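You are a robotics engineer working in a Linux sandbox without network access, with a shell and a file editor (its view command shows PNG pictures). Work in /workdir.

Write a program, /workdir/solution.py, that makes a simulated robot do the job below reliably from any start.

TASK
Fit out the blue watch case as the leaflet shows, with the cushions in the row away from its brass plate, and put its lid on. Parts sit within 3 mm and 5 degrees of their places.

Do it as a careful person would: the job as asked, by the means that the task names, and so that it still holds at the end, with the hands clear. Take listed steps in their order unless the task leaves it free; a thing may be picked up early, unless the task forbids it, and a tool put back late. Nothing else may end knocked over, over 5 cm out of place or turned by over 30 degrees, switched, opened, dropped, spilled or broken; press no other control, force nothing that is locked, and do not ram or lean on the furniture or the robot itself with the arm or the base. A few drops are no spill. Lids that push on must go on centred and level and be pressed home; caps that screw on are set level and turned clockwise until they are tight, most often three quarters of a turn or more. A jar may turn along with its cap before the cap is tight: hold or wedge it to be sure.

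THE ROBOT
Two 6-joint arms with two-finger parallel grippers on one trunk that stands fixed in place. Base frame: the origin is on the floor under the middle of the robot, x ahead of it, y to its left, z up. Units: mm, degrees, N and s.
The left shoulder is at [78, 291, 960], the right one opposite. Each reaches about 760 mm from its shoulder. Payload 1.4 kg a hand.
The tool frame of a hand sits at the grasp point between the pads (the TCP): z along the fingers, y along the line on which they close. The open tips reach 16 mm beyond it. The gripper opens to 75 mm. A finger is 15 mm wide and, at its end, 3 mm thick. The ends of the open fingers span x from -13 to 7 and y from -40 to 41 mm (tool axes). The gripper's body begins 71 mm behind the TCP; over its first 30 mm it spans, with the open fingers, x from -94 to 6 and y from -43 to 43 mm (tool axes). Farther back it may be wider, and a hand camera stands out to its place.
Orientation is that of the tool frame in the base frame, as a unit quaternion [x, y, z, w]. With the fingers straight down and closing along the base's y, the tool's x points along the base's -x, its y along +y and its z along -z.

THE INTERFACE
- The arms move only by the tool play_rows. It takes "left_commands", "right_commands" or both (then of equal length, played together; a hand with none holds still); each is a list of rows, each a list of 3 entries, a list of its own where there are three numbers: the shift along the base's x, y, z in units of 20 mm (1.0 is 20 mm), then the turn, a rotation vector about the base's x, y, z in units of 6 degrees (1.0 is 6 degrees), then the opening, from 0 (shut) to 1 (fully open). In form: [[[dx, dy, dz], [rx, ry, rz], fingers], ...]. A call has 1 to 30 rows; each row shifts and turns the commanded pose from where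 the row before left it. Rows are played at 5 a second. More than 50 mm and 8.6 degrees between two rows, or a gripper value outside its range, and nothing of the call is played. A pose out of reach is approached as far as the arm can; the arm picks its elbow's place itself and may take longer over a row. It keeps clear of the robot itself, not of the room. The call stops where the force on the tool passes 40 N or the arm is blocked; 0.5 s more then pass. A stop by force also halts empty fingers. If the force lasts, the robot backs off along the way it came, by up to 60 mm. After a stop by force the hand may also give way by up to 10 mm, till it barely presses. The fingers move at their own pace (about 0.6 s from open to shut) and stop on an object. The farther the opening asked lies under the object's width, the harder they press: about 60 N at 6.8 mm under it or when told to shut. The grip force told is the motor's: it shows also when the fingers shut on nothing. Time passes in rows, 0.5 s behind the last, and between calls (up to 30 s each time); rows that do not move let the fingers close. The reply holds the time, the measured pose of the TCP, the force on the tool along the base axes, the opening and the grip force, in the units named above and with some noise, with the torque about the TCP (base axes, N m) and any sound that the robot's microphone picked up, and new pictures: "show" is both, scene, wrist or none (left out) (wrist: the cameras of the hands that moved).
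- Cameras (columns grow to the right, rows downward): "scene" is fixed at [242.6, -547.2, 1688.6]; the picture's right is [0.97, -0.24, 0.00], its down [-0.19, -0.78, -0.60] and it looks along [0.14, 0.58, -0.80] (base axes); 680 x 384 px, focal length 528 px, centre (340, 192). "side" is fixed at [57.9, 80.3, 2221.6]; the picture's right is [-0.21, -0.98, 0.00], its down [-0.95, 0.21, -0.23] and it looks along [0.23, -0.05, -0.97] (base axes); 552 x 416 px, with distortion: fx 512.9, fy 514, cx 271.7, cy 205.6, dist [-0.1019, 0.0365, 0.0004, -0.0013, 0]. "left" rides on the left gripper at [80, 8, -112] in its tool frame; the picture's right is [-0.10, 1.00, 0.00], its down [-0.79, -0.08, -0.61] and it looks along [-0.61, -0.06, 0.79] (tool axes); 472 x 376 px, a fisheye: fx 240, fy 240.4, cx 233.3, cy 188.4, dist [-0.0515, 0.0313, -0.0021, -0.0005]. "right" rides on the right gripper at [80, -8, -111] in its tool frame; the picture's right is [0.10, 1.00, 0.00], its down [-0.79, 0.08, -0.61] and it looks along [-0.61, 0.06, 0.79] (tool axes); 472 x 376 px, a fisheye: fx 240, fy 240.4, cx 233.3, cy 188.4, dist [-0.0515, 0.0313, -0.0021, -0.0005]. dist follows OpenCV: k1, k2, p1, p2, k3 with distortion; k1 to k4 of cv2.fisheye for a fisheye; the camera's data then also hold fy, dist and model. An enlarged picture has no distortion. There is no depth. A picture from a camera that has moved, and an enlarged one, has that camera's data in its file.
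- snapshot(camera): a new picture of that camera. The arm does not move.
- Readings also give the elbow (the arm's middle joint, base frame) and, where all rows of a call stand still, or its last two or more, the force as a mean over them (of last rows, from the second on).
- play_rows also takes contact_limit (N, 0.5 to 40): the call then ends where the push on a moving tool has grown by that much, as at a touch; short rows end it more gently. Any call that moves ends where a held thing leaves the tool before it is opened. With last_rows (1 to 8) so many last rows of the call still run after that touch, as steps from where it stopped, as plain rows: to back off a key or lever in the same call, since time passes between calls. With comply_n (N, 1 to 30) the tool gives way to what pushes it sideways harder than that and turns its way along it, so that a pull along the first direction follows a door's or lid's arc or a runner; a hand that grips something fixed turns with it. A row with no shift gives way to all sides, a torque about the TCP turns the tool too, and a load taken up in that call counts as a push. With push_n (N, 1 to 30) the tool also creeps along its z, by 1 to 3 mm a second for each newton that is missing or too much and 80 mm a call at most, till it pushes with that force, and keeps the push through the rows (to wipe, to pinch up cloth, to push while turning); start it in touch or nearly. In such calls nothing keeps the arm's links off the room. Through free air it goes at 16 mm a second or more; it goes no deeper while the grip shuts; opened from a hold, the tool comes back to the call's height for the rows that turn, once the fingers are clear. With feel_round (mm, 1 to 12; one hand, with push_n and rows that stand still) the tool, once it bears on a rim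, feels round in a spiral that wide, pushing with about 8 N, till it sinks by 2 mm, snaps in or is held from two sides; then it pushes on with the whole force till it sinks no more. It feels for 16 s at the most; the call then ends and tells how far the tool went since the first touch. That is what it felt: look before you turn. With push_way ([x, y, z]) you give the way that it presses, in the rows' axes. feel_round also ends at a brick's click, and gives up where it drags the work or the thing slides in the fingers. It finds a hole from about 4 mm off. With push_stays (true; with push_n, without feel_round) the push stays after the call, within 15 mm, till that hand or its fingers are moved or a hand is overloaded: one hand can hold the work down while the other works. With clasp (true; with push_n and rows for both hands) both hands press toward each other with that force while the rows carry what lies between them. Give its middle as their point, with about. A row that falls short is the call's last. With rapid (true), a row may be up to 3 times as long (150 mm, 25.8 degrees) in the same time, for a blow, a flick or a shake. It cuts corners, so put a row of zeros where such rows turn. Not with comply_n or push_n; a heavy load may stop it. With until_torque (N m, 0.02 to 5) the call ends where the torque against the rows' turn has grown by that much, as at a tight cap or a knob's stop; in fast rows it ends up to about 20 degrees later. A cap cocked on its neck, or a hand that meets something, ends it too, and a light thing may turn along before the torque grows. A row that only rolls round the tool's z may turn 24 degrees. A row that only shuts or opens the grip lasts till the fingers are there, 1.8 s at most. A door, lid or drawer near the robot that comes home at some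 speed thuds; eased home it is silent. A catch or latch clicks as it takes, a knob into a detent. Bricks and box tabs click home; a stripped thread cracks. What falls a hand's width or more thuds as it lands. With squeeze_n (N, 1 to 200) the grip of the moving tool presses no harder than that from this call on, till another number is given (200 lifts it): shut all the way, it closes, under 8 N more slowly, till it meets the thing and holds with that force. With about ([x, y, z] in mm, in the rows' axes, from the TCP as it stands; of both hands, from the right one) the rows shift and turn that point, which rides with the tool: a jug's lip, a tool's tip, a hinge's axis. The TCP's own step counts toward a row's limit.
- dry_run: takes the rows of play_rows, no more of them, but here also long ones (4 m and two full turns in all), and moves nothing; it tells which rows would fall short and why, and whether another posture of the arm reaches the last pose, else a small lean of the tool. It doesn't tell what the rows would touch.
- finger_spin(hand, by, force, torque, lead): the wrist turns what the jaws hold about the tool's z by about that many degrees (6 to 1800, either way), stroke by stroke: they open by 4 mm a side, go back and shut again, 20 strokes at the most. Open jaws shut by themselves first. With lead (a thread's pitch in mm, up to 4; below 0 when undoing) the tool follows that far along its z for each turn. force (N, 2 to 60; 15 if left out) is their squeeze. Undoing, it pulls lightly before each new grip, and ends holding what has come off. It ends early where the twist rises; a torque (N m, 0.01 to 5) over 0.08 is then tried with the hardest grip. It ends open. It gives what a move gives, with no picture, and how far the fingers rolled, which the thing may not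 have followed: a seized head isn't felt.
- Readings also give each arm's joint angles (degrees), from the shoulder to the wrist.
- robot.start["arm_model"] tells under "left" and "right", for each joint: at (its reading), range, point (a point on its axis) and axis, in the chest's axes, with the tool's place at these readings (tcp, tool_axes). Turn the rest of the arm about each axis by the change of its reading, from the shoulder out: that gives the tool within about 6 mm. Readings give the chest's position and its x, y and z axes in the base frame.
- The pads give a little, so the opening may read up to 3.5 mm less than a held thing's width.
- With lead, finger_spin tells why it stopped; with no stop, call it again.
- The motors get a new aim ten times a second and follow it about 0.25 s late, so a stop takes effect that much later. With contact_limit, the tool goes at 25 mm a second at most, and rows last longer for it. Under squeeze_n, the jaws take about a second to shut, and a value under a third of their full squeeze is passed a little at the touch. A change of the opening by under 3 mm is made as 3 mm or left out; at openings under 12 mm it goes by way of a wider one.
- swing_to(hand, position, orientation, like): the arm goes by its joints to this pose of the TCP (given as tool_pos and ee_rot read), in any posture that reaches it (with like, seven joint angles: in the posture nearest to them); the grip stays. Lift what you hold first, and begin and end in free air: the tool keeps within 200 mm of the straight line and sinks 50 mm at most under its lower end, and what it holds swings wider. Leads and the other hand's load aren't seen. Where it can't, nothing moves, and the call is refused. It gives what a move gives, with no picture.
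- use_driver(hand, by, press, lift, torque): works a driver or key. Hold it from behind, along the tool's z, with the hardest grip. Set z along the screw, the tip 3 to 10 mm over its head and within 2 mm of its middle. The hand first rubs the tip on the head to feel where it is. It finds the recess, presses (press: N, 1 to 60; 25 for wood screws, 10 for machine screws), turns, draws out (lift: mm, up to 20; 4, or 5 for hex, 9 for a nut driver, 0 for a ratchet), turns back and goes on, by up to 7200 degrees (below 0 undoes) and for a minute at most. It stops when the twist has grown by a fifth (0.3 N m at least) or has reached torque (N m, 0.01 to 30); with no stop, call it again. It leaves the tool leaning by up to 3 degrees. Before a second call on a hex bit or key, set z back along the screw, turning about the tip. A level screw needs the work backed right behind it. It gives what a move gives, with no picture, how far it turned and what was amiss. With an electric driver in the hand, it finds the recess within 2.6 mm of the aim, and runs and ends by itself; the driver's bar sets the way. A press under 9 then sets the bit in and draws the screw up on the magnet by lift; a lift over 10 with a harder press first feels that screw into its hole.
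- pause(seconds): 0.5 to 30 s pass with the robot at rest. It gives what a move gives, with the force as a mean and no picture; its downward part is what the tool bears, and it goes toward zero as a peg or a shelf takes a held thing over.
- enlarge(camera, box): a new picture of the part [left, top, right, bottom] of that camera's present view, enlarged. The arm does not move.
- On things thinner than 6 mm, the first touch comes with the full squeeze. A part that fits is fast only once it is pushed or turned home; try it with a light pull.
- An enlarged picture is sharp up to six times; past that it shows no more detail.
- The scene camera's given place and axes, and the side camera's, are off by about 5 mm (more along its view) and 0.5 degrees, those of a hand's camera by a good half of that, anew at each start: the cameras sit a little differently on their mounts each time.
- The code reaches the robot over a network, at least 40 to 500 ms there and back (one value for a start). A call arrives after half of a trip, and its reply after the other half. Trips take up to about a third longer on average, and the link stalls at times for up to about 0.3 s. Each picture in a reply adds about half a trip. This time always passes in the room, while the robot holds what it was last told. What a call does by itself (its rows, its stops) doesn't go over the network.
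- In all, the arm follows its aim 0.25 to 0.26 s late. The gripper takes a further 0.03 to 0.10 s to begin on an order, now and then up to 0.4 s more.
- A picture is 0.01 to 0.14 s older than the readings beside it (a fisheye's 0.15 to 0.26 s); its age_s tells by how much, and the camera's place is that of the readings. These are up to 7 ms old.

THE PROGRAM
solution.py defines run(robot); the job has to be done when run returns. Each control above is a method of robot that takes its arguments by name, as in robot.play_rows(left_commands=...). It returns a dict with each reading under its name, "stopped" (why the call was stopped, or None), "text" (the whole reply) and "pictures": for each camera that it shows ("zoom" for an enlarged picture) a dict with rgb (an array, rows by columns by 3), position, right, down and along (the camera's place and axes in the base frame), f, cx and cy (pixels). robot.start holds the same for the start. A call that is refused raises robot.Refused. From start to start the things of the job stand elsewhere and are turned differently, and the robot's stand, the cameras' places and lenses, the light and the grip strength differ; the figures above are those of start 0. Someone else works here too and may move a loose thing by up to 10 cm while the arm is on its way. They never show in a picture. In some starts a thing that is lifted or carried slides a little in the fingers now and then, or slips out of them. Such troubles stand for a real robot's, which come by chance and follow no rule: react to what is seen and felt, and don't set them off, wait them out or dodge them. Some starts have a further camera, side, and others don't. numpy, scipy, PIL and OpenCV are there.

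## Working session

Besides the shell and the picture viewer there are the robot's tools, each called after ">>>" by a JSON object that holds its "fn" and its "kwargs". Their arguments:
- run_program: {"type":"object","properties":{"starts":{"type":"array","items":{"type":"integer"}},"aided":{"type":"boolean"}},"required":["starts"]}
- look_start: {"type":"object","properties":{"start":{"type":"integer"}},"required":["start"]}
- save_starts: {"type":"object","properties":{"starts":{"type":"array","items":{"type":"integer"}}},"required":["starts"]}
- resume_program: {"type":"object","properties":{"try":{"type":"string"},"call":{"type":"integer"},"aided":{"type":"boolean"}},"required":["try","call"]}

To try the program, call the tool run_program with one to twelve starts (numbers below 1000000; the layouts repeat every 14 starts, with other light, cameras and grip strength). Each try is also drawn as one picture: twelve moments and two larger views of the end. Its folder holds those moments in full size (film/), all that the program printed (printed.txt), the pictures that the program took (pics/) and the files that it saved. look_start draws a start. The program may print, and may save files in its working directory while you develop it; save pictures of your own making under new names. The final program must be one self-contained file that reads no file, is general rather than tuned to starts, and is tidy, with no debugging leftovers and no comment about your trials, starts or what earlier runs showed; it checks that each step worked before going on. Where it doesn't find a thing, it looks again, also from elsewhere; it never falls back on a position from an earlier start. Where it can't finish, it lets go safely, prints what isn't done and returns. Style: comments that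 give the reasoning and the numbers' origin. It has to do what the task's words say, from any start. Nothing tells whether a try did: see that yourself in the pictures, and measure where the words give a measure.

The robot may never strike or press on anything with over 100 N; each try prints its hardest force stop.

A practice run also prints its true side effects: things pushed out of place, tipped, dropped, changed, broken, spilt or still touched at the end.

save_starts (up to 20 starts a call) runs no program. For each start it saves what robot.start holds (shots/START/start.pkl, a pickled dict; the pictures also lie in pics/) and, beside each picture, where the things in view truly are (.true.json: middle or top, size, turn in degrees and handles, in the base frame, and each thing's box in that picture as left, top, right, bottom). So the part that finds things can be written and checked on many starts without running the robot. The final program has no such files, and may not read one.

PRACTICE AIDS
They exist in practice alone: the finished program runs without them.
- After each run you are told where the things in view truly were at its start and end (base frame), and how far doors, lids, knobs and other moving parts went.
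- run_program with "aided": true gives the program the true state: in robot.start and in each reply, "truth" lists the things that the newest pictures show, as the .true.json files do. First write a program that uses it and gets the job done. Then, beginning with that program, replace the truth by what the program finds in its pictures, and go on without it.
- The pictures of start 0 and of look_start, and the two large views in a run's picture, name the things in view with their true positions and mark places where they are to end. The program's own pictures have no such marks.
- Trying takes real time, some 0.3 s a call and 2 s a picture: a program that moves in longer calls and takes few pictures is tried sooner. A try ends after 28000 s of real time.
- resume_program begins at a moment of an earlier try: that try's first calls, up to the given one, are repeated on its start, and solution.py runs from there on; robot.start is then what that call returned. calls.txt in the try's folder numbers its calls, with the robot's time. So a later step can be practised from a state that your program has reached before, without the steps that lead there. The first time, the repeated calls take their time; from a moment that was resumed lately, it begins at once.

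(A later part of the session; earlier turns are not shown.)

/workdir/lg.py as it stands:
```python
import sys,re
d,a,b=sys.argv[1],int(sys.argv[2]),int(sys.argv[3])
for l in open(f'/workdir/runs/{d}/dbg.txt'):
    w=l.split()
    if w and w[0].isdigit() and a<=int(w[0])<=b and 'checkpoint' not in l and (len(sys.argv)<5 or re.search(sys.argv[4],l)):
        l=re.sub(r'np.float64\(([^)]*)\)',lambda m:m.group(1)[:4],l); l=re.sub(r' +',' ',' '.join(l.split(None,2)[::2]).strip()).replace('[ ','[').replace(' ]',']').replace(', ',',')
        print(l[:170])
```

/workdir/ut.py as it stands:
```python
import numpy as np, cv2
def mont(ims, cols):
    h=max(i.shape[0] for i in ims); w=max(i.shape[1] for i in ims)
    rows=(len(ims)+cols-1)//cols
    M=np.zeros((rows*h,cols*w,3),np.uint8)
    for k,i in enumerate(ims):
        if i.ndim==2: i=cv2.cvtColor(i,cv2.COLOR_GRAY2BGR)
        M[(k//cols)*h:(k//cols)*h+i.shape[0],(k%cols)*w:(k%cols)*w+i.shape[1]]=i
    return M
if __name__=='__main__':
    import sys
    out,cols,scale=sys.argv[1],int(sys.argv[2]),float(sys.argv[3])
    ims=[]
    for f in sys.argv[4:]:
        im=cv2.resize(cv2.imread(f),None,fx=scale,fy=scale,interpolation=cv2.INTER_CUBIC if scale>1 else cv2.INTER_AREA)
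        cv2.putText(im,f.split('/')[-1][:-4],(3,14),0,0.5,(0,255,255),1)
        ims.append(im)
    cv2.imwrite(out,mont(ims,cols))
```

>>> {"fn": "run_program", "kwargs": {"starts": [0,1,2,3,5,6,7,12]}}

```text
start 0: the program ran to its end; ended at 740 s after 342 calls; force stops 0; side effects: none; picture: runs/026_start0/film.png
truly, at the start (base frame, mm): watch case middle [537.0, 152.0, 758.0], turned -92.0 degrees; long divider middle [389.0, 127.0, 762.0], turned -108.0 degrees; short divider middle [359.0, 137.0, 762.0], turned -108.0 degrees; short divider middle [328.0, 147.0, 762.0], turned -108.0 degrees; short divider middle [298.0, 158.0, 762.0], turned -108.0 degrees; watch cushion middle [699.0, -119.0, 761.0], turned 28.0 degrees; watch cushion middle [298.0, 22.0, 761.0], turned 45.0 degrees; watch cushion middle [530.0, -23.0, 761.0], turned -89.0 degrees; watch cushion middle [568.0, -117.0, 761.0], turned -81.0 degrees; ring roll middle [479.0, -125.0, 760.0], turned -59.0 degrees; ring roll middle [365.0, -213.0, 760.0], turned 131.0 degrees; ring roll middle [532.0, -224.0, 760.0], turned 67.0 degrees; cufflink pad middle [379.0, -123.0, 760.0], turned -129.0 degrees; stud coffer middle [292.0, -139.0, 761.0], turned -87.0 degrees; case lid middle [423.0, 452.0, 767.0], turned -151.0 degrees; divider holder middle [344.0, 142.0, 749.0], turned -108.0 degrees
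truly, at the end (base frame, mm): watch case middle [532.0, 153.0, 758.0], turned -92.0 degrees; long divider middle [532.0, 153.0, 760.0], turned 88.0 degrees; short divider middle [535.0, 213.0, 760.0], turned 178.0 degrees; short divider middle [532.0, 153.0, 760.0], turned 178.0 degrees; short divider middle [530.0, 93.0, 760.0], turned -2.0 degrees; watch cushion middle [699.0, -119.0, 761.0], turned 28.0 degrees; watch cushion middle [298.0, 22.0, 761.0], turned 45.0 degrees; watch cushion middle [530.0, -23.0, 761.0], turned -89.0 degrees; watch cushion middle [568.0, -117.0, 761.0], turned -81.0 degrees; ring roll middle [479.0, -125.0, 760.0], turned -59.0 degrees; ring roll middle [365.0, -213.0, 760.0], turned 131.0 degrees; ring roll middle [532.0, -224.0, 760.0], turned 67.0 degrees; cufflink pad middle [379.0, -123.0, 760.0], turned -129.0 degrees; stud coffer middle [292.0, -139.0, 761.0], turned -87.0 degrees; case lid middle [423.0, 452.0, 767.0], turned -151.0 degrees; watch case leaflet middle [750.0, 162.0, 873.0], turned -84.0 degrees
Setback: dev drop.
The long divider has slipped out of the hand.
Setback: the long divider has been moved.
Setback: the long divider has been moved.
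Setback: the long divider has been moved.
Setback: the long divider has been moved.
Setback: dev drop.
The short divider has slipped out of the hand.

start 1: the program ran to its end; ended at 1291 s after 344 calls; force stops 0; side effects: case long on the floor; picture: runs/026_start1/film.png
truly, at the start (base frame, mm): watch case middle [555.0, 133.0, 758.0], turned -96.0 degrees; long divider middle [406.0, 95.0, 762.0], turned -91.0 degrees; short divider middle [374.0, 95.0, 762.0], turned -91.0 degrees; short divider middle [343.0, 96.0, 762.0], turned -91.0 degrees; short divider middle [311.0, 96.0, 762.0], turned -91.0 degrees; watch cushion middle [348.0, -244.0, 761.0], turned 7.0 degrees; watch cushion middle [531.0, -88.0, 761.0], turned -9.0 degrees; watch cushion middle [523.0, -169.0, 761.0], turned 166.0 degrees; watch cushion middle [724.0, -149.0, 761.0], turned -91.0 degrees; ring roll middle [665.0, -83.0, 760.0], turned -83.0 degrees; ring roll middle [411.0, -256.0, 760.0], turned 12.0 degrees; ring roll middle [410.0, -141.0, 760.0], turned -6.0 degrees; cufflink pad middle [602.0, -174.0, 760.0], turned 0.0 degrees; stud coffer middle [351.0, -103.0, 761.0], turned -103.0 degrees; case lid middle [535.0, 413.0, 767.0], turned 86.0 degrees; divider holder middle [358.0, 95.0, 749.0], turned -91.0 degrees
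truly, at the end (base frame, mm): watch case middle [504.0, 134.0, 758.0], turned -91.0 degrees; long divider middle [209.0, 114.0, 2.0], turned -32.0 degrees; short divider middle [374.0, 95.0, 762.0], turned -90.0 degrees; short divider middle [342.0, 95.0, 762.0], turned -91.0 degrees; short divider middle [310.0, 96.0, 762.0], turned -91.0 degrees; watch cushion middle [348.0, -244.0, 761.0], turned 7.0 degrees; watch cushion middle [531.0, -88.0, 761.0], turned -9.0 degrees; watch cushion middle [523.0, -169.0, 761.0], turned 166.0 degrees; watch cushion middle [724.0, -149.0, 761.0], turned -91.0 degrees; ring roll middle [665.0, -83.0, 760.0], turned -83.0 degrees; ring roll middle [411.0, -256.0, 760.0], turned 12.0 degrees; ring roll middle [410.0, -141.0, 760.0], turned -6.0 degrees; cufflink pad middle [602.0, -174.0, 760.0], turned 0.0 degrees; stud coffer middle [351.0, -104.0, 761.0], turned -103.0 degrees; case lid middle [535.0, 413.0, 767.0], turned 86.0 degrees; thumb nut middle [400.0, 575.0, 747.0], turned -90.0 degrees
Setback: dev drop.
The long divider has slipped out of the hand.
Setback: stopped in row 3 (right hand): the held thing left the tool; the commanded pose is now the measured one.
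The long divider has slipped out of the hand.
Setback: not found: long divider.
Setback: not found: long divider.
Setback: not found: long divider.
Setback: not found: long divider.
Setback: not found: long divider.
Not in place: long divider, short divider, short divider, short divider, cushion, cushion, cushion, cushion, roll, roll, roll, pad, coffer, lid.

start 2: the program ran to its end; ended at 466 s after 266 calls; force stops 0; side effects: none; picture: runs/026_start2/film.png
truly, at the start (base frame, mm): watch case middle [545.0, 114.0, 758.0], turned -89.0 degrees; long divider middle [447.0, 154.0, 762.0], turned -91.0 degrees; short divider middle [415.0, 154.0, 762.0], turned -91.0 degrees; short divider middle [383.0, 155.0, 762.0], turned -91.0 degrees; short divider middle [351.0, 155.0, 762.0], turned -91.0 degrees; watch cushion middle [492.0, -57.0, 761.0], turned 99.0 degrees; watch cushion middle [720.0, -190.0, 761.0], turned -82.0 degrees; watch cushion middle [628.0, -76.0, 761.0], turned -93.0 degrees; watch cushion middle [479.0, -243.0, 761.0], turned -119.0 degrees; ring roll middle [640.0, -245.0, 760.0], turned -19.0 degrees; ring roll middle [451.0, -129.0, 760.0], turned 175.0 degrees; ring roll middle [569.0, -198.0, 760.0], turned -94.0 degrees; cufflink pad middle [344.0, -58.0, 760.0], turned -177.0 degrees; stud coffer middle [333.0, -246.0, 761.0], turned 16.0 degrees; case lid middle [541.0, 407.0, 767.0], turned -4.0 degrees; divider holder middle [399.0, 154.0, 749.0], turned -91.0 degrees
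truly, at the end (base frame, mm): watch case middle [538.0, 115.0, 758.0], turned -89.0 degrees; long divider middle [539.0, 115.0, 760.0], turned -89.0 degrees; short divider middle [538.0, 175.0, 760.0], turned 0.0 degrees; short divider middle [539.0, 114.0, 760.0], turned 1.0 degrees; short divider middle [540.0, 55.0, 760.0], turned 1.0 degrees; watch cushion middle [492.0, -57.0, 761.0], turned 99.0 degrees; watch cushion middle [720.0, -190.0, 761.0], turned -82.0 degrees; watch cushion middle [628.0, -76.0, 761.0], turned -93.0 degrees; watch cushion middle [479.0, -243.0, 761.0], turned -119.0 degrees; ring roll middle [640.0, -245.0, 760.0], turned -19.0 degrees; ring roll middle [451.0, -129.0, 760.0], turned 175.0 degrees; ring roll middle [569.0, -198.0, 760.0], turned -94.0 degrees; cufflink pad middle [344.0, -58.0, 760.0], turned -177.0 degrees; stud coffer middle [333.0, -246.0, 761.0], turned 16.0 degrees; case lid middle [541.0, 407.0, 767.0], turned -4.0 degrees; divider holder middle [398.0, 154.0, 749.0], turned -91.0 degrees
Setback: dev drop.
The long divider has slipped out of the hand.
Setback: dev drop.
The short divider has slipped out of the hand.

start 3: the program ran to its end; ended at 846 s after 448 calls; force stops 0; side effects: none; picture: runs/026_start3/film.png
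truly, at the start (base frame, mm): watch case middle [564.0, 156.0, 758.0], turned -101.0 degrees; long divider middle [417.0, 134.0, 762.0], turned -97.0 degrees; short divider middle [385.0, 137.0, 762.0], turned -97.0 degrees; short divider middle [353.0, 141.0, 762.0], turned -97.0 degrees; short divider middle [322.0, 145.0, 762.0], turned -97.0 degrees; watch cushion middle [681.0, -65.0, 761.0], turned -58.0 degrees; watch cushion middle [361.0, -175.0, 761.0], turned 18.0 degrees; watch cushion middle [449.0, -136.0, 761.0], turned 130.0 degrees; watch cushion middle [705.0, -177.0, 761.0], turned -159.0 degrees; ring roll middle [579.0, -209.0, 760.0], turned -114.0 degrees; ring roll middle [577.0, -36.0, 760.0], turned -129.0 degrees; ring roll middle [604.0, -140.0, 760.0], turned 112.0 degrees; cufflink pad middle [345.0, 275.0, 760.0], turned -30.0 degrees; stud coffer middle [403.0, -50.0, 761.0], turned 72.0 degrees; case lid middle [470.0, 421.0, 767.0], turned -8.0 degrees; divider holder middle [369.0, 139.0, 749.0], turned -97.0 degrees
truly, at the end (base frame, mm): watch case middle [525.0, 200.0, 758.0], turned -99.0 degrees; long divider middle [526.0, 200.0, 760.0], turned 81.0 degrees; short divider middle [536.0, 259.0, 760.0], turned -9.0 degrees; short divider middle [526.0, 200.0, 760.0], turned -9.0 degrees; short divider middle [517.0, 141.0, 760.0], turned -9.0 degrees; watch cushion middle [681.0, -65.0, 761.0], turned -58.0 degrees; watch cushion middle [361.0, -175.0, 761.0], turned 18.0 degrees; watch cushion middle [449.0, -136.0, 761.0], turned 130.0 degrees; watch cushion middle [705.0, -177.0, 761.0], turned -159.0 degrees; ring roll middle [579.0, -209.0, 760.0], turned -114.0 degrees; ring roll middle [577.0, -36.0, 760.0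], turned -129.0 degrees; ring roll middle [604.0, -140.0, 760.0], turned 112.0 degrees; cufflink pad middle [345.0, 275.0, 760.0], turned -30.0 degrees; stud coffer middle [403.0, -50.0, 761.0], turned 72.0 degrees; case lid middle [470.0, 421.0, 767.0], turned -8.0 degrees; divider holder middle [367.0, 139.0, 749.0], turned -97.0 degrees
Setback: dev drop.
The long divider has slipped out of the hand.
Setback: the long divider has been moved.
Setback: the long divider has been moved.
The long divider does not go in as it is held, and is put back.
Setback: dev drop.
The short divider has slipped out of the hand.

start 5: the program ran to its end; ended at 657 s after 343 calls; force stops 0; side effects: none; picture: runs/026_start5/film.png
truly, at the start (base frame, mm): watch case middle [593.0, 111.0, 758.0], turned -90.0 degrees; long divider middle [483.0, 108.0, 762.0], turned -96.0 degrees; short divider middle [451.0, 112.0, 762.0], turned -96.0 degrees; short divider middle [419.0, 115.0, 762.0], turned -96.0 degrees; short divider middle [387.0, 118.0, 762.0], turned -96.0 degrees; watch cushion middle [546.0, -63.0, 761.0], turned -9.0 degrees; watch cushion middle [463.0, -127.0, 761.0], turned -143.0 degrees; watch cushion middle [675.0, -96.0, 761.0], turned 152.0 degrees; watch cushion middle [673.0, -191.0, 761.0], turned 176.0 degrees; ring roll middle [410.0, -247.0, 760.0], turned -41.0 degrees; ring roll middle [535.0, -138.0, 760.0], turned -13.0 degrees; ring roll middle [651.0, -269.0, 760.0], turned -65.0 degrees; cufflink pad middle [413.0, -40.0, 760.0], turned -153.0 degrees; stud coffer middle [491.0, -230.0, 761.0], turned 148.0 degrees; case lid middle [541.0, 408.0, 767.0], turned 29.0 degrees; divider holder middle [435.0,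 113.0, 749.0], turned -96.0 degrees
truly, at the end (base frame, mm): watch case middle [583.0, 180.0, 758.0], turned -81.0 degrees; long divider middle [584.0, 180.0, 760.0], turned -81.0 degrees; short divider middle [575.0, 239.0, 760.0], turned 8.0 degrees; short divider middle [584.0, 180.0, 760.0], turned 9.0 degrees; short divider middle [593.0, 121.0, 760.0], turned 9.0 degrees; watch cushion middle [546.0, -63.0, 761.0], turned -9.0 degrees; watch cushion middle [409.0, -119.0, 761.0], turned -144.0 degrees; watch cushion middle [675.0, -96.0, 761.0], turned 152.0 degrees; watch cushion middle [673.0, -191.0, 761.0], turned 176.0 degrees; ring roll middle [410.0, -247.0, 760.0], turned -41.0 degrees; ring roll middle [535.0, -138.0, 760.0], turned -13.0 degrees; ring roll middle [651.0, -269.0, 760.0], turned -65.0 degrees; cufflink pad middle [413.0, -40.0, 760.0], turned -153.0 degrees; stud coffer middle [491.0, -230.0, 761.0], turned 148.0 degrees; case lid middle [541.0, 408.0, 767.0], turned 29.0 degrees; divider holder middle [431.0, 114.0, 749.0], turned -97.0 degrees
Setback: dev drop.
The long divider has slipped out of the hand.
Setback: dev drop.
The short divider has slipped out of the hand.

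start 6: the program ran to its end; ended at 502 s after 276 calls; force stops 0; side effects: none; picture: runs/026_start6/film.png
truly, at the start (base frame, mm): watch case middle [547.0, 129.0, 758.0], turned -84.0 degrees; long divider middle [436.0, 110.0, 762.0], turned -90.0 degrees; short divider middle [404.0, 110.0, 762.0], turned -90.0 degrees; short divider middle [372.0, 110.0, 762.0], turned -90.0 degrees; short divider middle [340.0, 110.0, 762.0], turned -90.0 degrees; watch cushion middle [610.0, -63.0, 761.0], turned 179.0 degrees; watch cushion middle [519.0, -119.0, 761.0], turned -51.0 degrees; watch cushion middle [629.0, -135.0, 761.0], turned 71.0 degrees; watch cushion middle [607.0, -227.0, 761.0], turned -78.0 degrees; ring roll middle [401.0, -19.0, 760.0], turned -5.0 degrees; ring roll middle [455.0, -226.0, 760.0], turned -94.0 degrees; ring roll middle [344.0, -165.0, 760.0], turned -100.0 degrees; cufflink pad middle [338.0, -240.0, 760.0], turned 177.0 degrees; stud coffer middle [428.0, -108.0, 761.0], turned 5.0 degrees; case lid middle [461.0, 379.0, 767.0], turned -13.0 degrees; thumb nut middle [400.0, 575.0, 747.0], turned -90.0 degrees
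truly, at the end (base frame, mm): watch case middle [542.0, 130.0, 758.0], turned -84.0 degrees; long divider middle [543.0, 130.0, 760.0], turned -84.0 degrees; short divider middle [537.0, 189.0, 760.0], turned 6.0 degrees; short divider middle [543.0, 130.0, 760.0], turned -174.0 degrees; short divider middle [549.0, 70.0, 760.0], turned 6.0 degrees; watch cushion middle [610.0, -63.0, 761.0], turned 179.0 degrees; watch cushion middle [519.0, -119.0, 761.0], turned -51.0 degrees; watch cushion middle [629.0, -135.0, 761.0], turned 71.0 degrees; watch cushion middle [607.0, -227.0, 761.0], turned -78.0 degrees; ring roll middle [401.0, -19.0, 760.0], turned -5.0 degrees; ring roll middle [455.0, -226.0, 760.0], turned -94.0 degrees; ring roll middle [344.0, -165.0, 760.0], turned -100.0 degrees; cufflink pad middle [338.0, -240.0, 760.0], turned 177.0 degrees; stud coffer middle [428.0, -108.0, 761.0], turned 5.0 degrees; case lid middle [461.0, 379.0, 767.0], turned -13.0 degrees; divider holder middle [385.0, 106.0, 749.0], turned -90.0 degrees
Setback: dev drop.
The long divider has slipped out of the hand.
Setback: dev drop.
The short divider has slipped out of the hand.

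start 7: the program ran to its end; ended at 674 s after 250 calls; force stops 0; side effects: none; picture: runs/026_start7/film.png
truly, at the start (base frame, mm): watch case middle [590.0, 19.0, 758.0], turned -86.0 degrees; long divider middle [444.0, -8.0, 762.0], turned -67.0 degrees; short divider middle [415.0, -20.0, 762.0], turned -67.0 degrees; short divider middle [385.0, -33.0, 762.0], turned -67.0 degrees; short divider middle [356.0, -45.0, 762.0], turned -67.0 degrees; watch cushion middle [729.0, -311.0, 761.0], turned 102.0 degrees; watch cushion middle [650.0, -271.0, 761.0], turned -4.0 degrees; watch cushion middle [653.0, -195.0, 761.0], turned -107.0 degrees; watch cushion middle [489.0, -362.0, 761.0], turned 34.0 degrees; ring roll middle [357.0, -277.0, 760.0], turned -32.0 degrees; ring roll middle [567.0, -252.0, 760.0], turned -101.0 degrees; ring roll middle [367.0, -168.0, 760.0], turned -177.0 degrees; cufflink pad middle [461.0, -180.0, 760.0], turned 69.0 degrees; stud coffer middle [373.0, -360.0, 761.0], turned 157.0 degrees; case lid middle [470.0, 307.0, 767.0], turned -54.0 degrees; thumb nut middle [400.0, 475.0, 747.0], turned -90.0 degrees
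truly, at the end (base frame, mm): watch case middle [539.0, 10.0, 758.0], turned -64.0 degrees; long divider middle [464.0, -12.0, 753.0], turned -64.0 degrees; short divider middle [413.0, -21.0, 762.0], turned -67.0 degrees; short divider middle [383.0, -34.0, 762.0], turned -67.0 degrees; short divider middle [354.0, -46.0, 762.0], turned -67.0 degrees; watch cushion middle [729.0, -311.0, 761.0], turned 102.0 degrees; watch cushion middle [650.0, -271.0, 761.0], turned -4.0 degrees; watch cushion middle [653.0, -195.0, 761.0], turned -107.0 degrees; watch cushion middle [489.0, -362.0, 761.0], turned 34.0 degrees; ring roll middle [357.0, -277.0, 760.0], turned -32.0 degrees; ring roll middle [567.0, -252.0, 760.0], turned -101.0 degrees; ring roll middle [367.0, -168.0, 760.0], turned -177.0 degrees; cufflink pad middle [423.0, -219.0, 760.0], turned 73.0 degrees; stud coffer middle [373.0, -360.0, 761.0], turned 157.0 degrees; case lid middle [470.0, 307.0, 767.0], turned -54.0 degrees; thumb nut middle [400.0, 475.0, 747.0], turned -90.0 degrees
Setback: dev drop.
The long divider has slipped out of the hand.
Setback: no hand can take the long divider to its place.
Setback: no hand can take the long divider to its place.
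Setback: no hand can take the long divider to its place.
Setback: no hand can take the long divider to its place.
Setback: the long divider has been moved.
Setback: no hand can take the long divider to its place.
Setback: no hand can take the long divider to its place.
Setback: no hand can take the long divider to its place.
Setback: no hand can take the long divider to its place.
Setback: no hand can take the long divider to its place.
Setback: no hand can take the long divider to its place.
Setback: no hand can take the long divider to its place.
Setback: no hand can take the long divider to its place.
Setback: no hand can take the long divider to its place.
Not in place: long divider, short divider, short divider, short divider, cushion, cushion, cushion, cushion, roll, roll, roll, pad, coffer, lid.

start 12: the program ran to its end; ended at 843 s after 432 calls; force stops 0; side effects: none; picture: runs/026_start12/film.png
truly, at the start (base frame, mm): watch case middle [610.0, 57.0, 758.0], turned -88.0 degrees; long divider middle [460.0, 60.0, 762.0], turned -90.0 degrees; short divider middle [428.0, 61.0, 762.0], turned -90.0 degrees; short divider middle [396.0, 61.0, 762.0], turned -90.0 degrees; short divider middle [364.0, 61.0, 762.0], turned -90.0 degrees; watch cushion middle [522.0, -262.0, 761.0], turned -1.0 degrees; watch cushion middle [582.0, -151.0, 761.0], turned 51.0 degrees; watch cushion middle [682.0, -293.0, 761.0], turned -133.0 degrees; watch cushion middle [686.0, -176.0, 761.0], turned -4.0 degrees; ring roll middle [461.0, -314.0, 760.0], turned -6.0 degrees; ring roll middle [399.0, -71.0, 760.0], turned -109.0 degrees; ring roll middle [496.0, -206.0, 760.0], turned 99.0 degrees; cufflink pad middle [377.0, -149.0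, 760.0], turned -16.0 degrees; stud coffer middle [394.0, -274.0, 761.0], turned 129.0 degrees; case lid middle [465.0, 338.0, 767.0], turned -100.0 degrees; divider holder middle [412.0, 61.0, 749.0], turned -90.0 degrees
truly, at the end (base frame, mm): watch case middle [554.0, 28.0, 758.0], turned -87.0 degrees; long divider middle [555.0, 28.0, 760.0], turned -87.0 degrees; short divider middle [552.0, 88.0, 760.0], turned 3.0 degrees; short divider middle [555.0, 28.0, 760.0], turned 3.0 degrees; short divider middle [559.0, -32.0, 760.0], turned -177.0 degrees; watch cushion middle [522.0, -262.0, 761.0], turned -1.0 degrees; watch cushion middle [582.0, -151.0, 761.0], turned 51.0 degrees; watch cushion middle [682.0, -293.0, 761.0], turned -133.0 degrees; watch cushion middle [686.0, -176.0, 761.0], turned -4.0 degrees; ring roll middle [461.0, -314.0, 760.0], turned -6.0 degrees; ring roll middle [399.0, -71.0, 760.0], turned -109.0 degrees; ring roll middle [496.0, -206.0, 760.0], turned 99.0 degrees; cufflink pad middle [377.0, -149.0, 760.0], turned -16.0 degrees; stud coffer middle [394.0, -274.0, 761.0], turned 129.0 degrees; case lid middle [465.0, 338.0, 767.0], turned -100.0 degrees; divider holder middle [411.0, 60.0, 749.0], turned -91.0 degrees
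Setback: dev drop.
The long divider has slipped out of the hand.
The long divider does not go in as it is held, and is put back.
Setback: no hand can take the long divider to its place.
Setback: the grip on the long divider missed.
Setback: dev drop.
The short divider has slipped out of the hand.
```

```bash
cd /workdir; for s in 1 7; do echo "== $s"; python3 lg.py 026_start$s 30 $([ $s = 1 ] && echo 125 || echo 140) | grep -v step | cut -c1-150 | head -48; done
```

```text
== 1
30 plate [-19.2 1.9 -0.]
30 gap 9.8 8.5 in hand [1.4 0.9 0.3 -0.1 -0. -0.1]
31 put down at [0.2 2.2 -0.9 0.1 0.4 -0.1]
35 plate [-19.2 1.9 -0.]
35 === MOVE long divider left lean 10 seat 0 cost 0.05 from [416.5 90.6 747.9] to [0. 0. 6.] wall 121
38 plate [-19.2 1.9 -0.]
40 grip error [1. -0.4 2.5 -0.1 -0.2 0.2] [0.1 0. 0.]
43 plate [-19.2 1.9 -0.]
43 gap 3.2 4.0 in hand [1.4 0. 2.8 -0. -0.1 0.1]
45 PRINT dev drop long divider 7 [451.4 106.1 815.]
49 PRINT Setback: dev drop.
50 PRINT The long divider has slipped out of the hand.
56 plate [-23.6 2. -0.]
60 plate [-29.6 2.2 -0.]
60 search long divider 2 16 0.84 [415.1 103.4 768.9] [-0.7 -9.2 3.8]
60 overturn long divider 0.1 0.09
60 overturn long divider 0.09 -0.02
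60 === MOVE long divider right lean 90 seat None cost 9.36 from [427.9 102.5 774.2] to [350.5 -14.8 945.7] wall 191
63 overturn long divider 0.02 0.25
63 plate [-38.6 2.4 -0.]
65 grip error [1.8 0.2 -5.9 -0.1 0.1 0.2] [-0.5 -0. -0.]
75 plate [-47.9 2.6 -0.]
75 gap 26.2 27.7 in hand [-5.8 -0.1 -7. -1.1 2.6 0.2]
86 held [0.1 0.5 1.2 0. -0.6 0.2] (0.7,86.61) gap 25.9
86 plate [-53.1 2.7 -0.]
86 === MOVE long divider left lean 10 seat 0 cost -0.64 from [353. -14.7 949.6] to [0. 0. 6.] wall 250
89 held [0.1 0. 0.4 -0.4 -0.1 0.3] (0.15,101.43) gap 25.9
89 plate [-53.1 2.7 -0.]
91 STOPPED stopped in row 3 (right hand): the held thing left the tool; the commanded pose is now the measured one
91 PRINT Setback: stopped in row 3 (right hand): the held thing left the tool; the commanded pose is now the measured one.
92 SOUND heard: thud
95 PRINT The long divider has slipped out of the hand.
99 plate [-56.5 2.8 -0.]
103 plate [-65.2 3. -0.]
103 search long divider 2 8 0.0 [349.4 -172.2 1008.6] [6.7 -7. -2.7]
107 plate [-72.5 3.1 -0.]
107 search long divider 3 0 0
111 plate [-72.5 3.1 -0.]
111 search long divider 4 0 0
114 plate [-72.5 3.1 -0.]
114 search long divider 4 0 0
119 plate [-79.3 3.2 -0.1]
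119 search long divider 4 0 0
123 plate [-83.5 3.3 -0.1]
123 search long divider 4 0 0
== 7
31 refit TAKEN roll 1 (0.31,16.35) (0.82,11.0) [-3. 2.8 -0. -0. 0. 3.7]
31 refit no roll 0 (0.08,17.44) (0.62,19.41) [13.9 14.9 -0.1 -0. 0. 6.6]
31 plate [-13.4 -0.8 -0.]
31 gap 9.9 8.5 in hand [1.5 -0.4 -0.9 0.6 0.3 0.7]
32 put down at [-3.4 4.2 -1. 0.4 1.1 -0.9]
36 refit no roll 1 (0.41,29.26) (0.57,26.35) [-3.5 -22.5 0.1 0. 0. 0.5]
36 lost roll [338.3 -287.6 739.9]
36 refit no roll 0 (0.12,43.96) (0.29,45.45) [20. 11.3 -0. -0. 0. -0.4]
36 lost roll [317.5 -251.5 740.]
36 refit TAKEN pad 2 (0.2,35.38) (0.7,37.53) [-0.5 -5.1 0.2 0.2 0.2 -2.1]
36 refit no coffer 1 (0.19,54.71) (0.57,50.64) [-10.6 -25. 0.2 0.1 -0. -5.7]
36 plate [-13.4 -0.8 -0.]
41 plate [-17.2 -2.6 -0.]
44 refit no roll 0 (0.05,48.38) (0.39,50.84) [-8.5 6. -0. -0. -0. 15.2]
44 lost roll [337.5 -333.3 740.]
44 refit TAKEN roll 0 (0.0,50.71) (1.0,51.4) [5.3 10.4 0. -0. -0. -1.]
44 plate [-19.4 -3.7 -0.1]
44 search roll 2 9 0.0 [349. -289.1 760.6] [-0. -0. 10.]
44 search roll 2 9 0.0 [359.5 -178.7 760.6] [-0. 0. 10.]
48 plate [-19.4 -3.7 -0.1]
48 === MOVE long divider left lean 28 seat 0 cost 0.77 from [438.9 -18.4 748.3] to [0. 0. 6.] wall 213
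51 plate [-19.4 -3.7 -0.1]
53 grip error [-1.3 2.1 -1.3 0.2 0.8 -0.2] [0.8 0. 0.1]
56 plate [-19.4 -3.7 -0.1]
56 gap 3.3 4.0 in hand [-0.8 -0.2 -1. 0.1 0.3 0.2]
58 PRINT dev drop long divider 6 [468.3 -10.9 817.]
62 PRINT Setback: dev drop.
63 PRINT The long divider has slipped out of the hand.
70 plate [-19.5 -3.7 -0.1]
74 plate [-19.5 -3.7 -0.1]
74 search long divider 2 14 0.75 [458.1 -23.7 757.1] [-0.7 -5.2 8.5]
74 overturn long divider 0.1 0.08
74 overturn long divider 0.08 -0.06
74 PRINT Setback: no hand can take the long divider to its place.
82 plate [-19.7 -3.8 -0.1]
86 plate [-19.7 -3.8 -0.1]
86 search long divider 2 15 0.77 [457.9 -21.6 755.4] [0. -5. -8.7]
86 overturn long divider 0.1 0.62
86 overturn long divider 0.62 0.61
86 PRINT Setback: no hand can take the long divider to its place.
95 plate [-19.9 -3.9 -0.1]
99 plate [-19.9 -3.9 -0.1]
99 search long divider 2 11 0.86 [458.2 -23.2 756.1] [0.1 -5. -8.7]
99 overturn long divider 0.1 0.97
99 overturn long divider 0.97 1.01
99 PRINT Setback: no hand can take the long divider to its place.
107 plate [-20.1 -4. -0.1]
111 plate [-20.1 -4. -0.1]
```

```bash
cd /workdir && python3 ut.py v/b.png 3 0.55 runs/026_start1/o0063.jpg runs/026_start1/o0075.jpg runs/026_start1/o0086.jpg runs/026_start1/o0089.jpg runs/026_start7/o0095.jpg runs/026_start7/o0099.jpg
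```

```text
(no output)
```

View /workdir/v/b.png

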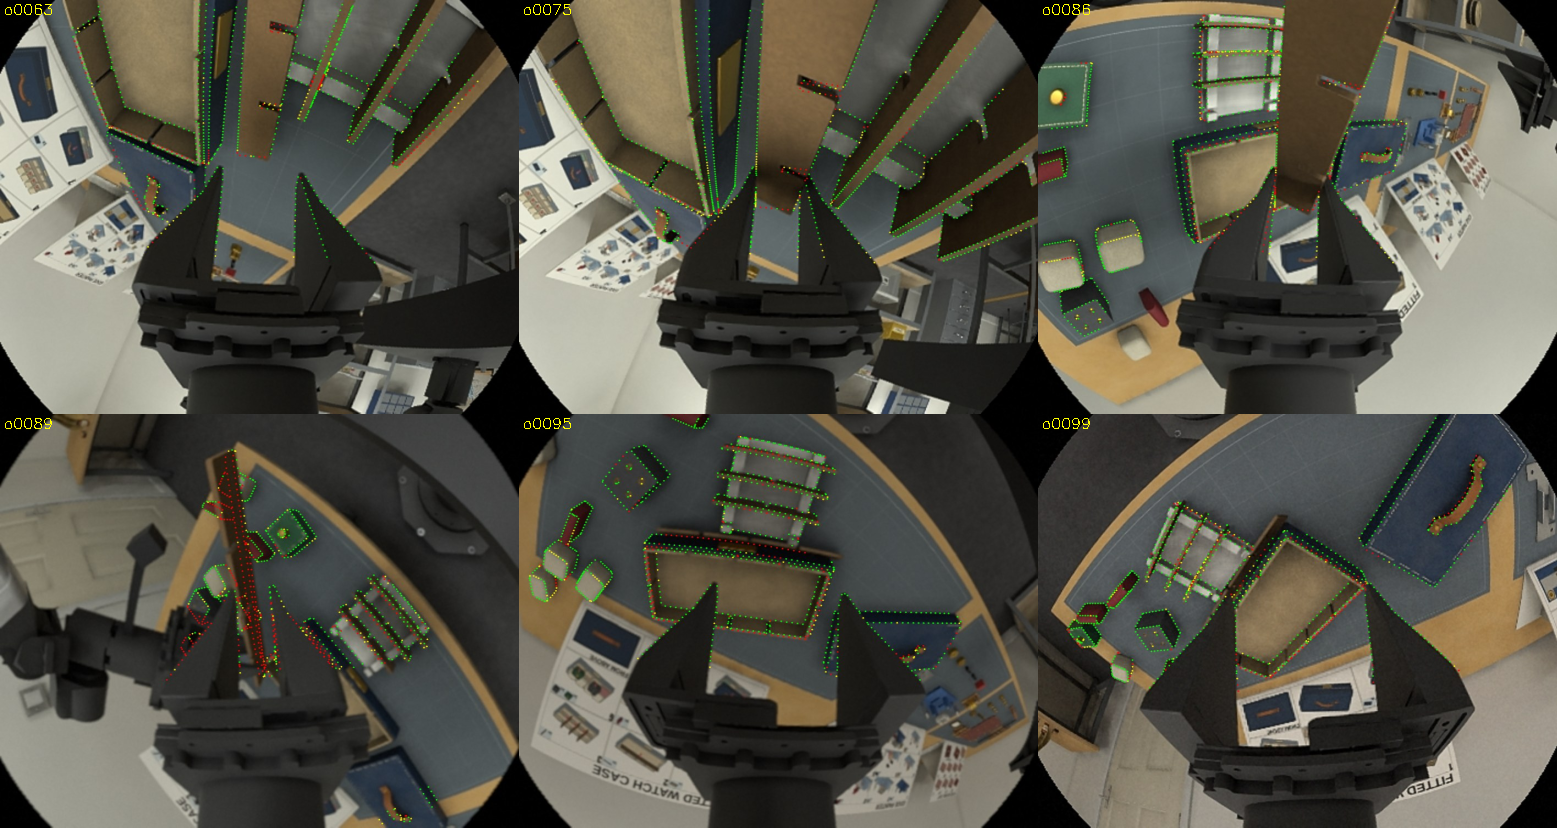

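```bash
cd /workdir && for s in 0 3 12; do echo "== $s"; python3 lg.py 026_start$s 30 330 'MOVE|PRINT|search|overturn|divider|gap [0-9.]* [0-9.]* in' | grep -v step | cut -c1-135 | sed -n '2,$p' | head -44; done
```

```text
== 0
39 search long divider 3 39 0.74 [508.2 147.4 776.4] [1.4 0.3 9.9]
39 overturn long divider 0.1 0.16
39 overturn long divider 0.16 0.18
39 overturn long divider 0.18 0.31
39 === MOVE long divider left lean 10 seat 0 cost -3.88 from [508.4 145.4 762.7] to [0. 0. 6.] wall 206
42 overturn long divider 0.31 0.12
42 refit no long divider 1 (0.24,77.61) (0.17,73.42) [-1.4 2. -3. 1.7 6.2 -0.6]
42 lost long divider [508.4 144.9 762.6]
42 PRINT Setback: the long divider has been moved.
53 search long divider 2 20 0.72 [508.8 148. 775.1] [1.3 0.3 9.9]
56 search long divider 3 31 0.75 [508.4 148.1 775.9] [-1.3 -0.3 9.9]
56 overturn long divider 0.1 0.18
56 overturn long divider 0.18 0.22
56 overturn long divider 0.22 0.31
56 === MOVE long divider left lean 10 seat 0 cost -3.89 from [508.6 146.2 762.2] to [0. 0. 6.] wall 286
59 overturn long divider 0.31 0.18
59 refit no long divider 1 (0.44,79.8) (0.1,94.36) [-0.3 1.1 -1.8 0.3 -3.1 -0.]
59 lost long divider [508.7 146.2 761.2]
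59 PRINT Setback: the long divider has been moved.
69 search long divider 2 20 0.7 [508.3 148.3 776.] [1.4 0.3 9.9]
72 search long divider 3 25 0.74 [506.9 148.6 778.1] [1.4 0.3 9.9]
72 overturn long divider 0.1 0.25
72 overturn long divider 0.25 0.2
72 overturn long divider 0.2 0.27
72 === MOVE long divider left lean 10 seat 0 cost -3.89 from [507.1 146.6 764.4] to [0. 0. 6.] wall 376
75 overturn long divider 0.27 0.24
75 refit no long divider 1 (0.35,99.58) (0.4,174.93) [0.1 -0. -3.4 2.2 -0.9 -0.1]
75 lost long divider [506.8 146.7 761.3]
75 PRINT Setback: the long divider has been moved.
85 search long divider 2 24 0.74 [507.7 148.5 777.3] [1.6 0.3 9.9]
85 overturn long divider 0.1 0.13
85 overturn long divider 0.13 0.15
85 === MOVE long divider left lean 10 seat 0 cost -3.87 from [507.9 146.3 763.6] to [0. 0. 6.] wall 426
88 overturn long divider 0.15 0.24
88 refit no long divider 1 (0.44,81.99) (0.48,80.57) [-0.1 -0.1 -0.1 -0.1 -0. 0.1]
88 lost long divider [508.2 146. 762.2]
88 PRINT Setback: the long divider has been moved.
97 search long divider 2 22 0.74 [508.1 148.4 776.5] [-1.5 -0.2 9.9]
97 overturn long divider 0.1 0.17
97 overturn long divider 0.17 0.15
97 === MOVE long divider left lean 10 seat 0 cost -3.87 from [508.2 146.2 762.8] to [0. 0. 6.] wall 472
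100 overturn long divider 0.15 0.22
100 refit no long divider 1 (0.64,195.48) (0.42,83.6) [0.4 0.2 -0.6 0.1 -0.8 0.2]
105 gap 3.4 4.0 in hand [-0.6 -0. -0.9 -0.4 -0.2 0.4]
== 3
38 === MOVE long divider left lean 10 seat 0 cost 0.05 from [411. 134.6 748.] to [0. 0. 6.] wall 108
46 gap 3.2 4.0 in hand [1.2 0.2 0.8 -0.4 -0.1 -0.2]
48 PRINT dev drop long divider 14 [490.8 176.2 813.9]
52 PRINT Setback: dev drop.
53 PRINT The long divider has slipped out of the hand.
61 search long divider 2 38 0.73 [489.3 179.4 776.5] [-1.3 -0.1 9.9]
61 overturn long divider 0.1 0.09
61 overturn long divider 0.09 0.02
61 === MOVE long divider left lean 10 seat 0 cost -3.9 from [489.2 177.5 762.8] to [0. 0. 6.] wall 198
64 overturn long divider 0.02 0.1
64 refit no long divider 1 (0.35,201.21) (0.37,199.3) [-0.5 -2.3 3.5 -1.4 0.2 0.1]
64 lost long divider [488.9 176.8 763.2]
64 PRINT Setback: the long divider has been moved.
73 search long divider 2 44 0.72 [488.9 180. 778.1] [-1.4 -0.2 9.9]
76 search long divider 3 43 0.75 [489.5 179.9 777.1] [1.4 0.1 9.9]
76 overturn long divider 0.1 0.13
76 overturn long divider 0.13 0.09
76 overturn long divider 0.09 0.3
76 === MOVE long divider left lean 10 seat 0 cost -3.91 from [489.4 177.9 763.4] to [0. 0. 6.] wall 280
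79 overturn long divider 0.3 0.46
79 refit no long divider 1 (0.34,171.15) (0.35,77.86) [0.7 0. 0.1 0.4 1.9 -0.6]
79 lost long divider [488.2 177.5 762.8]
79 PRINT Setback: the long divider has been moved.
89 search long divider 2 23 0.71 [489.7 179.7 777.] [1.4 0.2 9.9]
92 search long divider 3 21 0.72 [489.5 180.1 777.6] [-1.4 -0.2 9.9]
95 search long divider 4 36 0.73 [489.5 180.1 777.7] [-1.4 -0.2 9.9]
95 overturn long divider 0.1 0.11
95 overturn long divider 0.11 0.09
95 overturn long divider 0.09 0.23
95 overturn long divider 0.23 0.52
95 === MOVE long divider left lean 10 seat 0 cost -3.9 from [489.5 178.2 764.] to [0. 0. 6.] wall 417
98 overturn long divider 0.52 0.64
103 gap 3.2 4.0 in hand [1.4 -0. -2.1 -0.4 -0.1 0.3]
220 PRINT The long divider does not go in as it is held,and is put back.
229 overturn long divider 0.1 0.14
229 === MOVE long divider left lean 10 seat 0 cost 0.53 from [441.3 30.8 740.] to [0. 0. 6.] wall 787
232 overturn long divider 0.14 0.16
237 gap 3.2 4.0 in hand [1.1 -0. 1.7 -0.2 0.3 -0.1]
277 === MOVE short divider left lean 20 seat 1 cost 0.27 from [378.8 138. 748.9] to [-60. 0. 6.] wall 883
285 gap 3.2 4.0 in hand [0.5 0.3 1.1 -1.1 0.1 0.3]
287 PRINT dev drop short divider 2 [396.5 152.2 814.7]
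291 PRINT Setback: dev drop.
292 PRINT The short divider has slipped out of the hand.
300 search short divider 2 16 0.97 [395.4 151.9 772.3] [0.1 0.1 10.]
== 12
35 === MOVE long divider left lean 35 seat 0 cost 2.47 from [464.9 56.8 748.2] to [0. 0. 6.] wall 120
44 gap 3.2 4.0 in hand [0.4 -0.9 1.9 0.4 -0.3 0.4]
46 PRINT dev drop long divider 17 [550.1 27.6 813.9]
50 PRINT Setback: dev drop.
51 PRINT The long divider has slipped out of the hand.
62 search long divider 2 46 0.9 [552.8 26.5 776.6] [-1.3 0.1 9.9]
62 overturn long divider 0.1 0.22
62 overturn long divider 0.22 0.19
62 === MOVE long divider left lean 42 seat 0 cost -0.22 from [552.8 28.3 762.9] to [0. 0. 6.] wall 193
65 overturn long divider 0.19 0.24
70 gap 3.2 4.0 in hand [-0.3 -0.3 1.6 -0.3 -0. 0.6]
162 PRINT The long divider does not go in as it is held,and is put back.
172 overturn long divider 0.1 -0.01
172 PRINT Setback: no hand can take the long divider to its place.
183 search long divider 2 18 0.95 [581.8 293.7 753.9] [0. -0. 10.]
183 overturn long divider 0.1 0.02
183 overturn long divider 0.02 0.07
183 === MOVE long divider left lean 42 seat 0 cost 8.68 from [581.8 293.7 740.] to [0. 0. 6.] wall 487
187 overturn long divider 0.07 0.07
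191 PRINT Setback: the grip on the long divider missed.
200 search long divider 2 22 0.93 [581.4 293.4 753.9] [-0. -0. 10.]
200 overturn long divider 0.1 0.07
200 overturn long divider 0.07 0.2
200 === MOVE long divider left lean 48 seat 0 cost 8.81 from [581.4 293.4 740.] to [0. 0. 6.] wall 547
203 overturn long divider 0.2 0.26
208 gap 3.2 4.0 in hand [1.6 0. 2.3 -0. -0. -0.]
246 === MOVE short divider left lean 35 seat 1 cost 1.09 from [432.9 58.2 748.5] to [-60. 0. 6.] wall 653
255 gap 3.2 4.0 in hand [0.1 -0. 0.7 -0.3 -0.6 0.1]
295 === MOVE short divider left lean 42 seat 2 cost 1.86 from [400.1 58.6 748.3] to [0. 0. 6.] wall 771
303 gap 3.2 4.0 in hand [-0. -0. 1.3 -0.2 -0.7 0.1]
305 PRINT dev drop short divider 15 [511. 40.3 822.7]
309 PRINT Setback: dev drop.
310 PRINT The short divider has slipped out of the hand.
319 search short divider 2 22 0.74 [503.3 32.2 777.7] [0.8 9. 4.2]
319 overturn short divider 0.1 0.13
319 overturn short divider 0.13 0.28
319 === MOVE short divider right lean 0 seat None cost 21.76 from [503.6 44.7 771.8] to [392. -31.7 740.] wall 833
324 overturn short divider 0.28 0.41
329 gap 2.9 4.0 in hand [-0.4 -0. 1.9 -0. 0.5 -0.1]
```

```bash
cd /workdir && python3 ut.py v/c.png 2 0.8 runs/026_start0/o0042.jpg runs/026_start0/o0105.jpg runs/026_start3/o0079.jpg runs/026_start3/o0103.jpg; python3 lg.py 026_start3 103 135 | cut -c1-170 | head -40
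```

```text
103 plate [-77.4 12.9 -0.2]
103 gap 3.2 4.0 in hand [1.4 -0. -2.1 -0.4 -0.1 0.3]
108 held [-1.3 0.1 0.9 -0.1 -0.8 -0.3] (0.92,91.28) gap 3.2
108 plate [-77.4 12.9 -0.2]
111 held [-0.5 -0. 0.3 -0.1 -0.3 -0.] (0.94,91.51) gap 3.2
111 plate [-77.4 12.9 -0.2]
112 step (45.0,0.77,1.0) h 44.6 64.7 R 0.1 [-0.2,-0.03,-0.03] low [0.1 -0.1] high [-0.1 1.2]
113 step (42.0,0.77,1.0) h 43.2 63.0 R 0.0 [-0.05,0.0,-0.01] low [-0.3 -0.] high [-0.5 0.8]
114 step (39.0,0.77,1.0) h 39.7 57.4 R -0.0 [-0.12,-0.01,-0.01] low [-0.6 -0.6] high [-0.6 0.6]
115 step (36.0,0.77,1.0) h 35.4 53.6 R 0.4 [0.34,0.0,0.01] low [-0.7 -0.5] high [-0.7 -1.]
116 step (33.0,0.77,1.0) h 33.1 51.3 R 0.3 [-0.06,-0.03,-0.03] low [-0.7 -0.] high [-0.7 -0.6]
117 step (30.5,0.57,1.0) h 29.1 45.7 R 0.0 [-0.22,-0.02,-0.02] low [-0.6 0.2] high [-0.5 -0.3]
118 step (28.0,0.38,1.0) h 28.4 45.0 R 0.1 [-0.1,-0.01,0.02] low [-0.9 0.2] high [-0.8 -0.3]
119 step (25.5,0.19,1.0) h 25.4 43.5 R -0.0 [-0.42,-0.01,-0.05] low [-0.3 0.3] high [-0.3 -0.2]
120 step (23.0,0.0,1.0) h 25.0 43.4 R 2.7 [1.66,0.13,-0.04] low [-0.2 0.6] high [-0.2 0.1]
121 sway (23.0,0.0,1.0) h 25.5 42.2 R 2.9 [1.96,0.12,-0.02] low [-0.3 0.9] high [-0.3 3.2]
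122 step (23.0,-3.0,1.0) h 25.3 41.0 R 1.5 [0.5,0.12,-0.03] low [-2.1 0.8] high [-2. 1.7]
122 dip False 25.29 [0. 0.] 0.77
123 step (23.0,2.5,1.0) h 25.1 40.9 R 2.5 [1.53,0.12,-0.02] low [0.7 0.3] high [0.8 0.2]
125 held [-0.1 -0. 0.2 -0. -0. 0.] (0.87,91.27) gap 3.2
125 plate [-77.4 12.9 -0.2]
127 step (22.0,2.5,0.89) h 24.7 42.3 R 6.2 [3.86,0.29,-0.03] low [0.9 0.2] high [0.8 -0.]
128 sway (22.0,2.5,0.89) h 24.6 40.2 R 2.9 [1.76,0.13,-0.07] low [-0.1 0.] high [-0.1 -1.6]
128 level False 40.17 [-0.3 0.] 2.5
132 held [-0.2 -0. 0.2 -0. -0.1 -0.] (0.91,93.02) gap 3.2
132 plate [-77.4 12.9 -0.2]
133 step (45.0,0.75,1.0) h 47.8 68.9 R 0.7 [0.39,-0.04,0.01] low [2.2 0.4] high [2. 0.1]
134 step (42.0,0.75,1.0) h 45.8 66.1 R 1.0 [0.52,-0.03,0.05] low [1.5 0.9] high [1.3 1.4]
135 step (39.0,0.75,1.0) h 41.6 60.5 R 1.1 [0.92,0.01,0.02] low [0.3 1.1] high [0.2 1.6]
```

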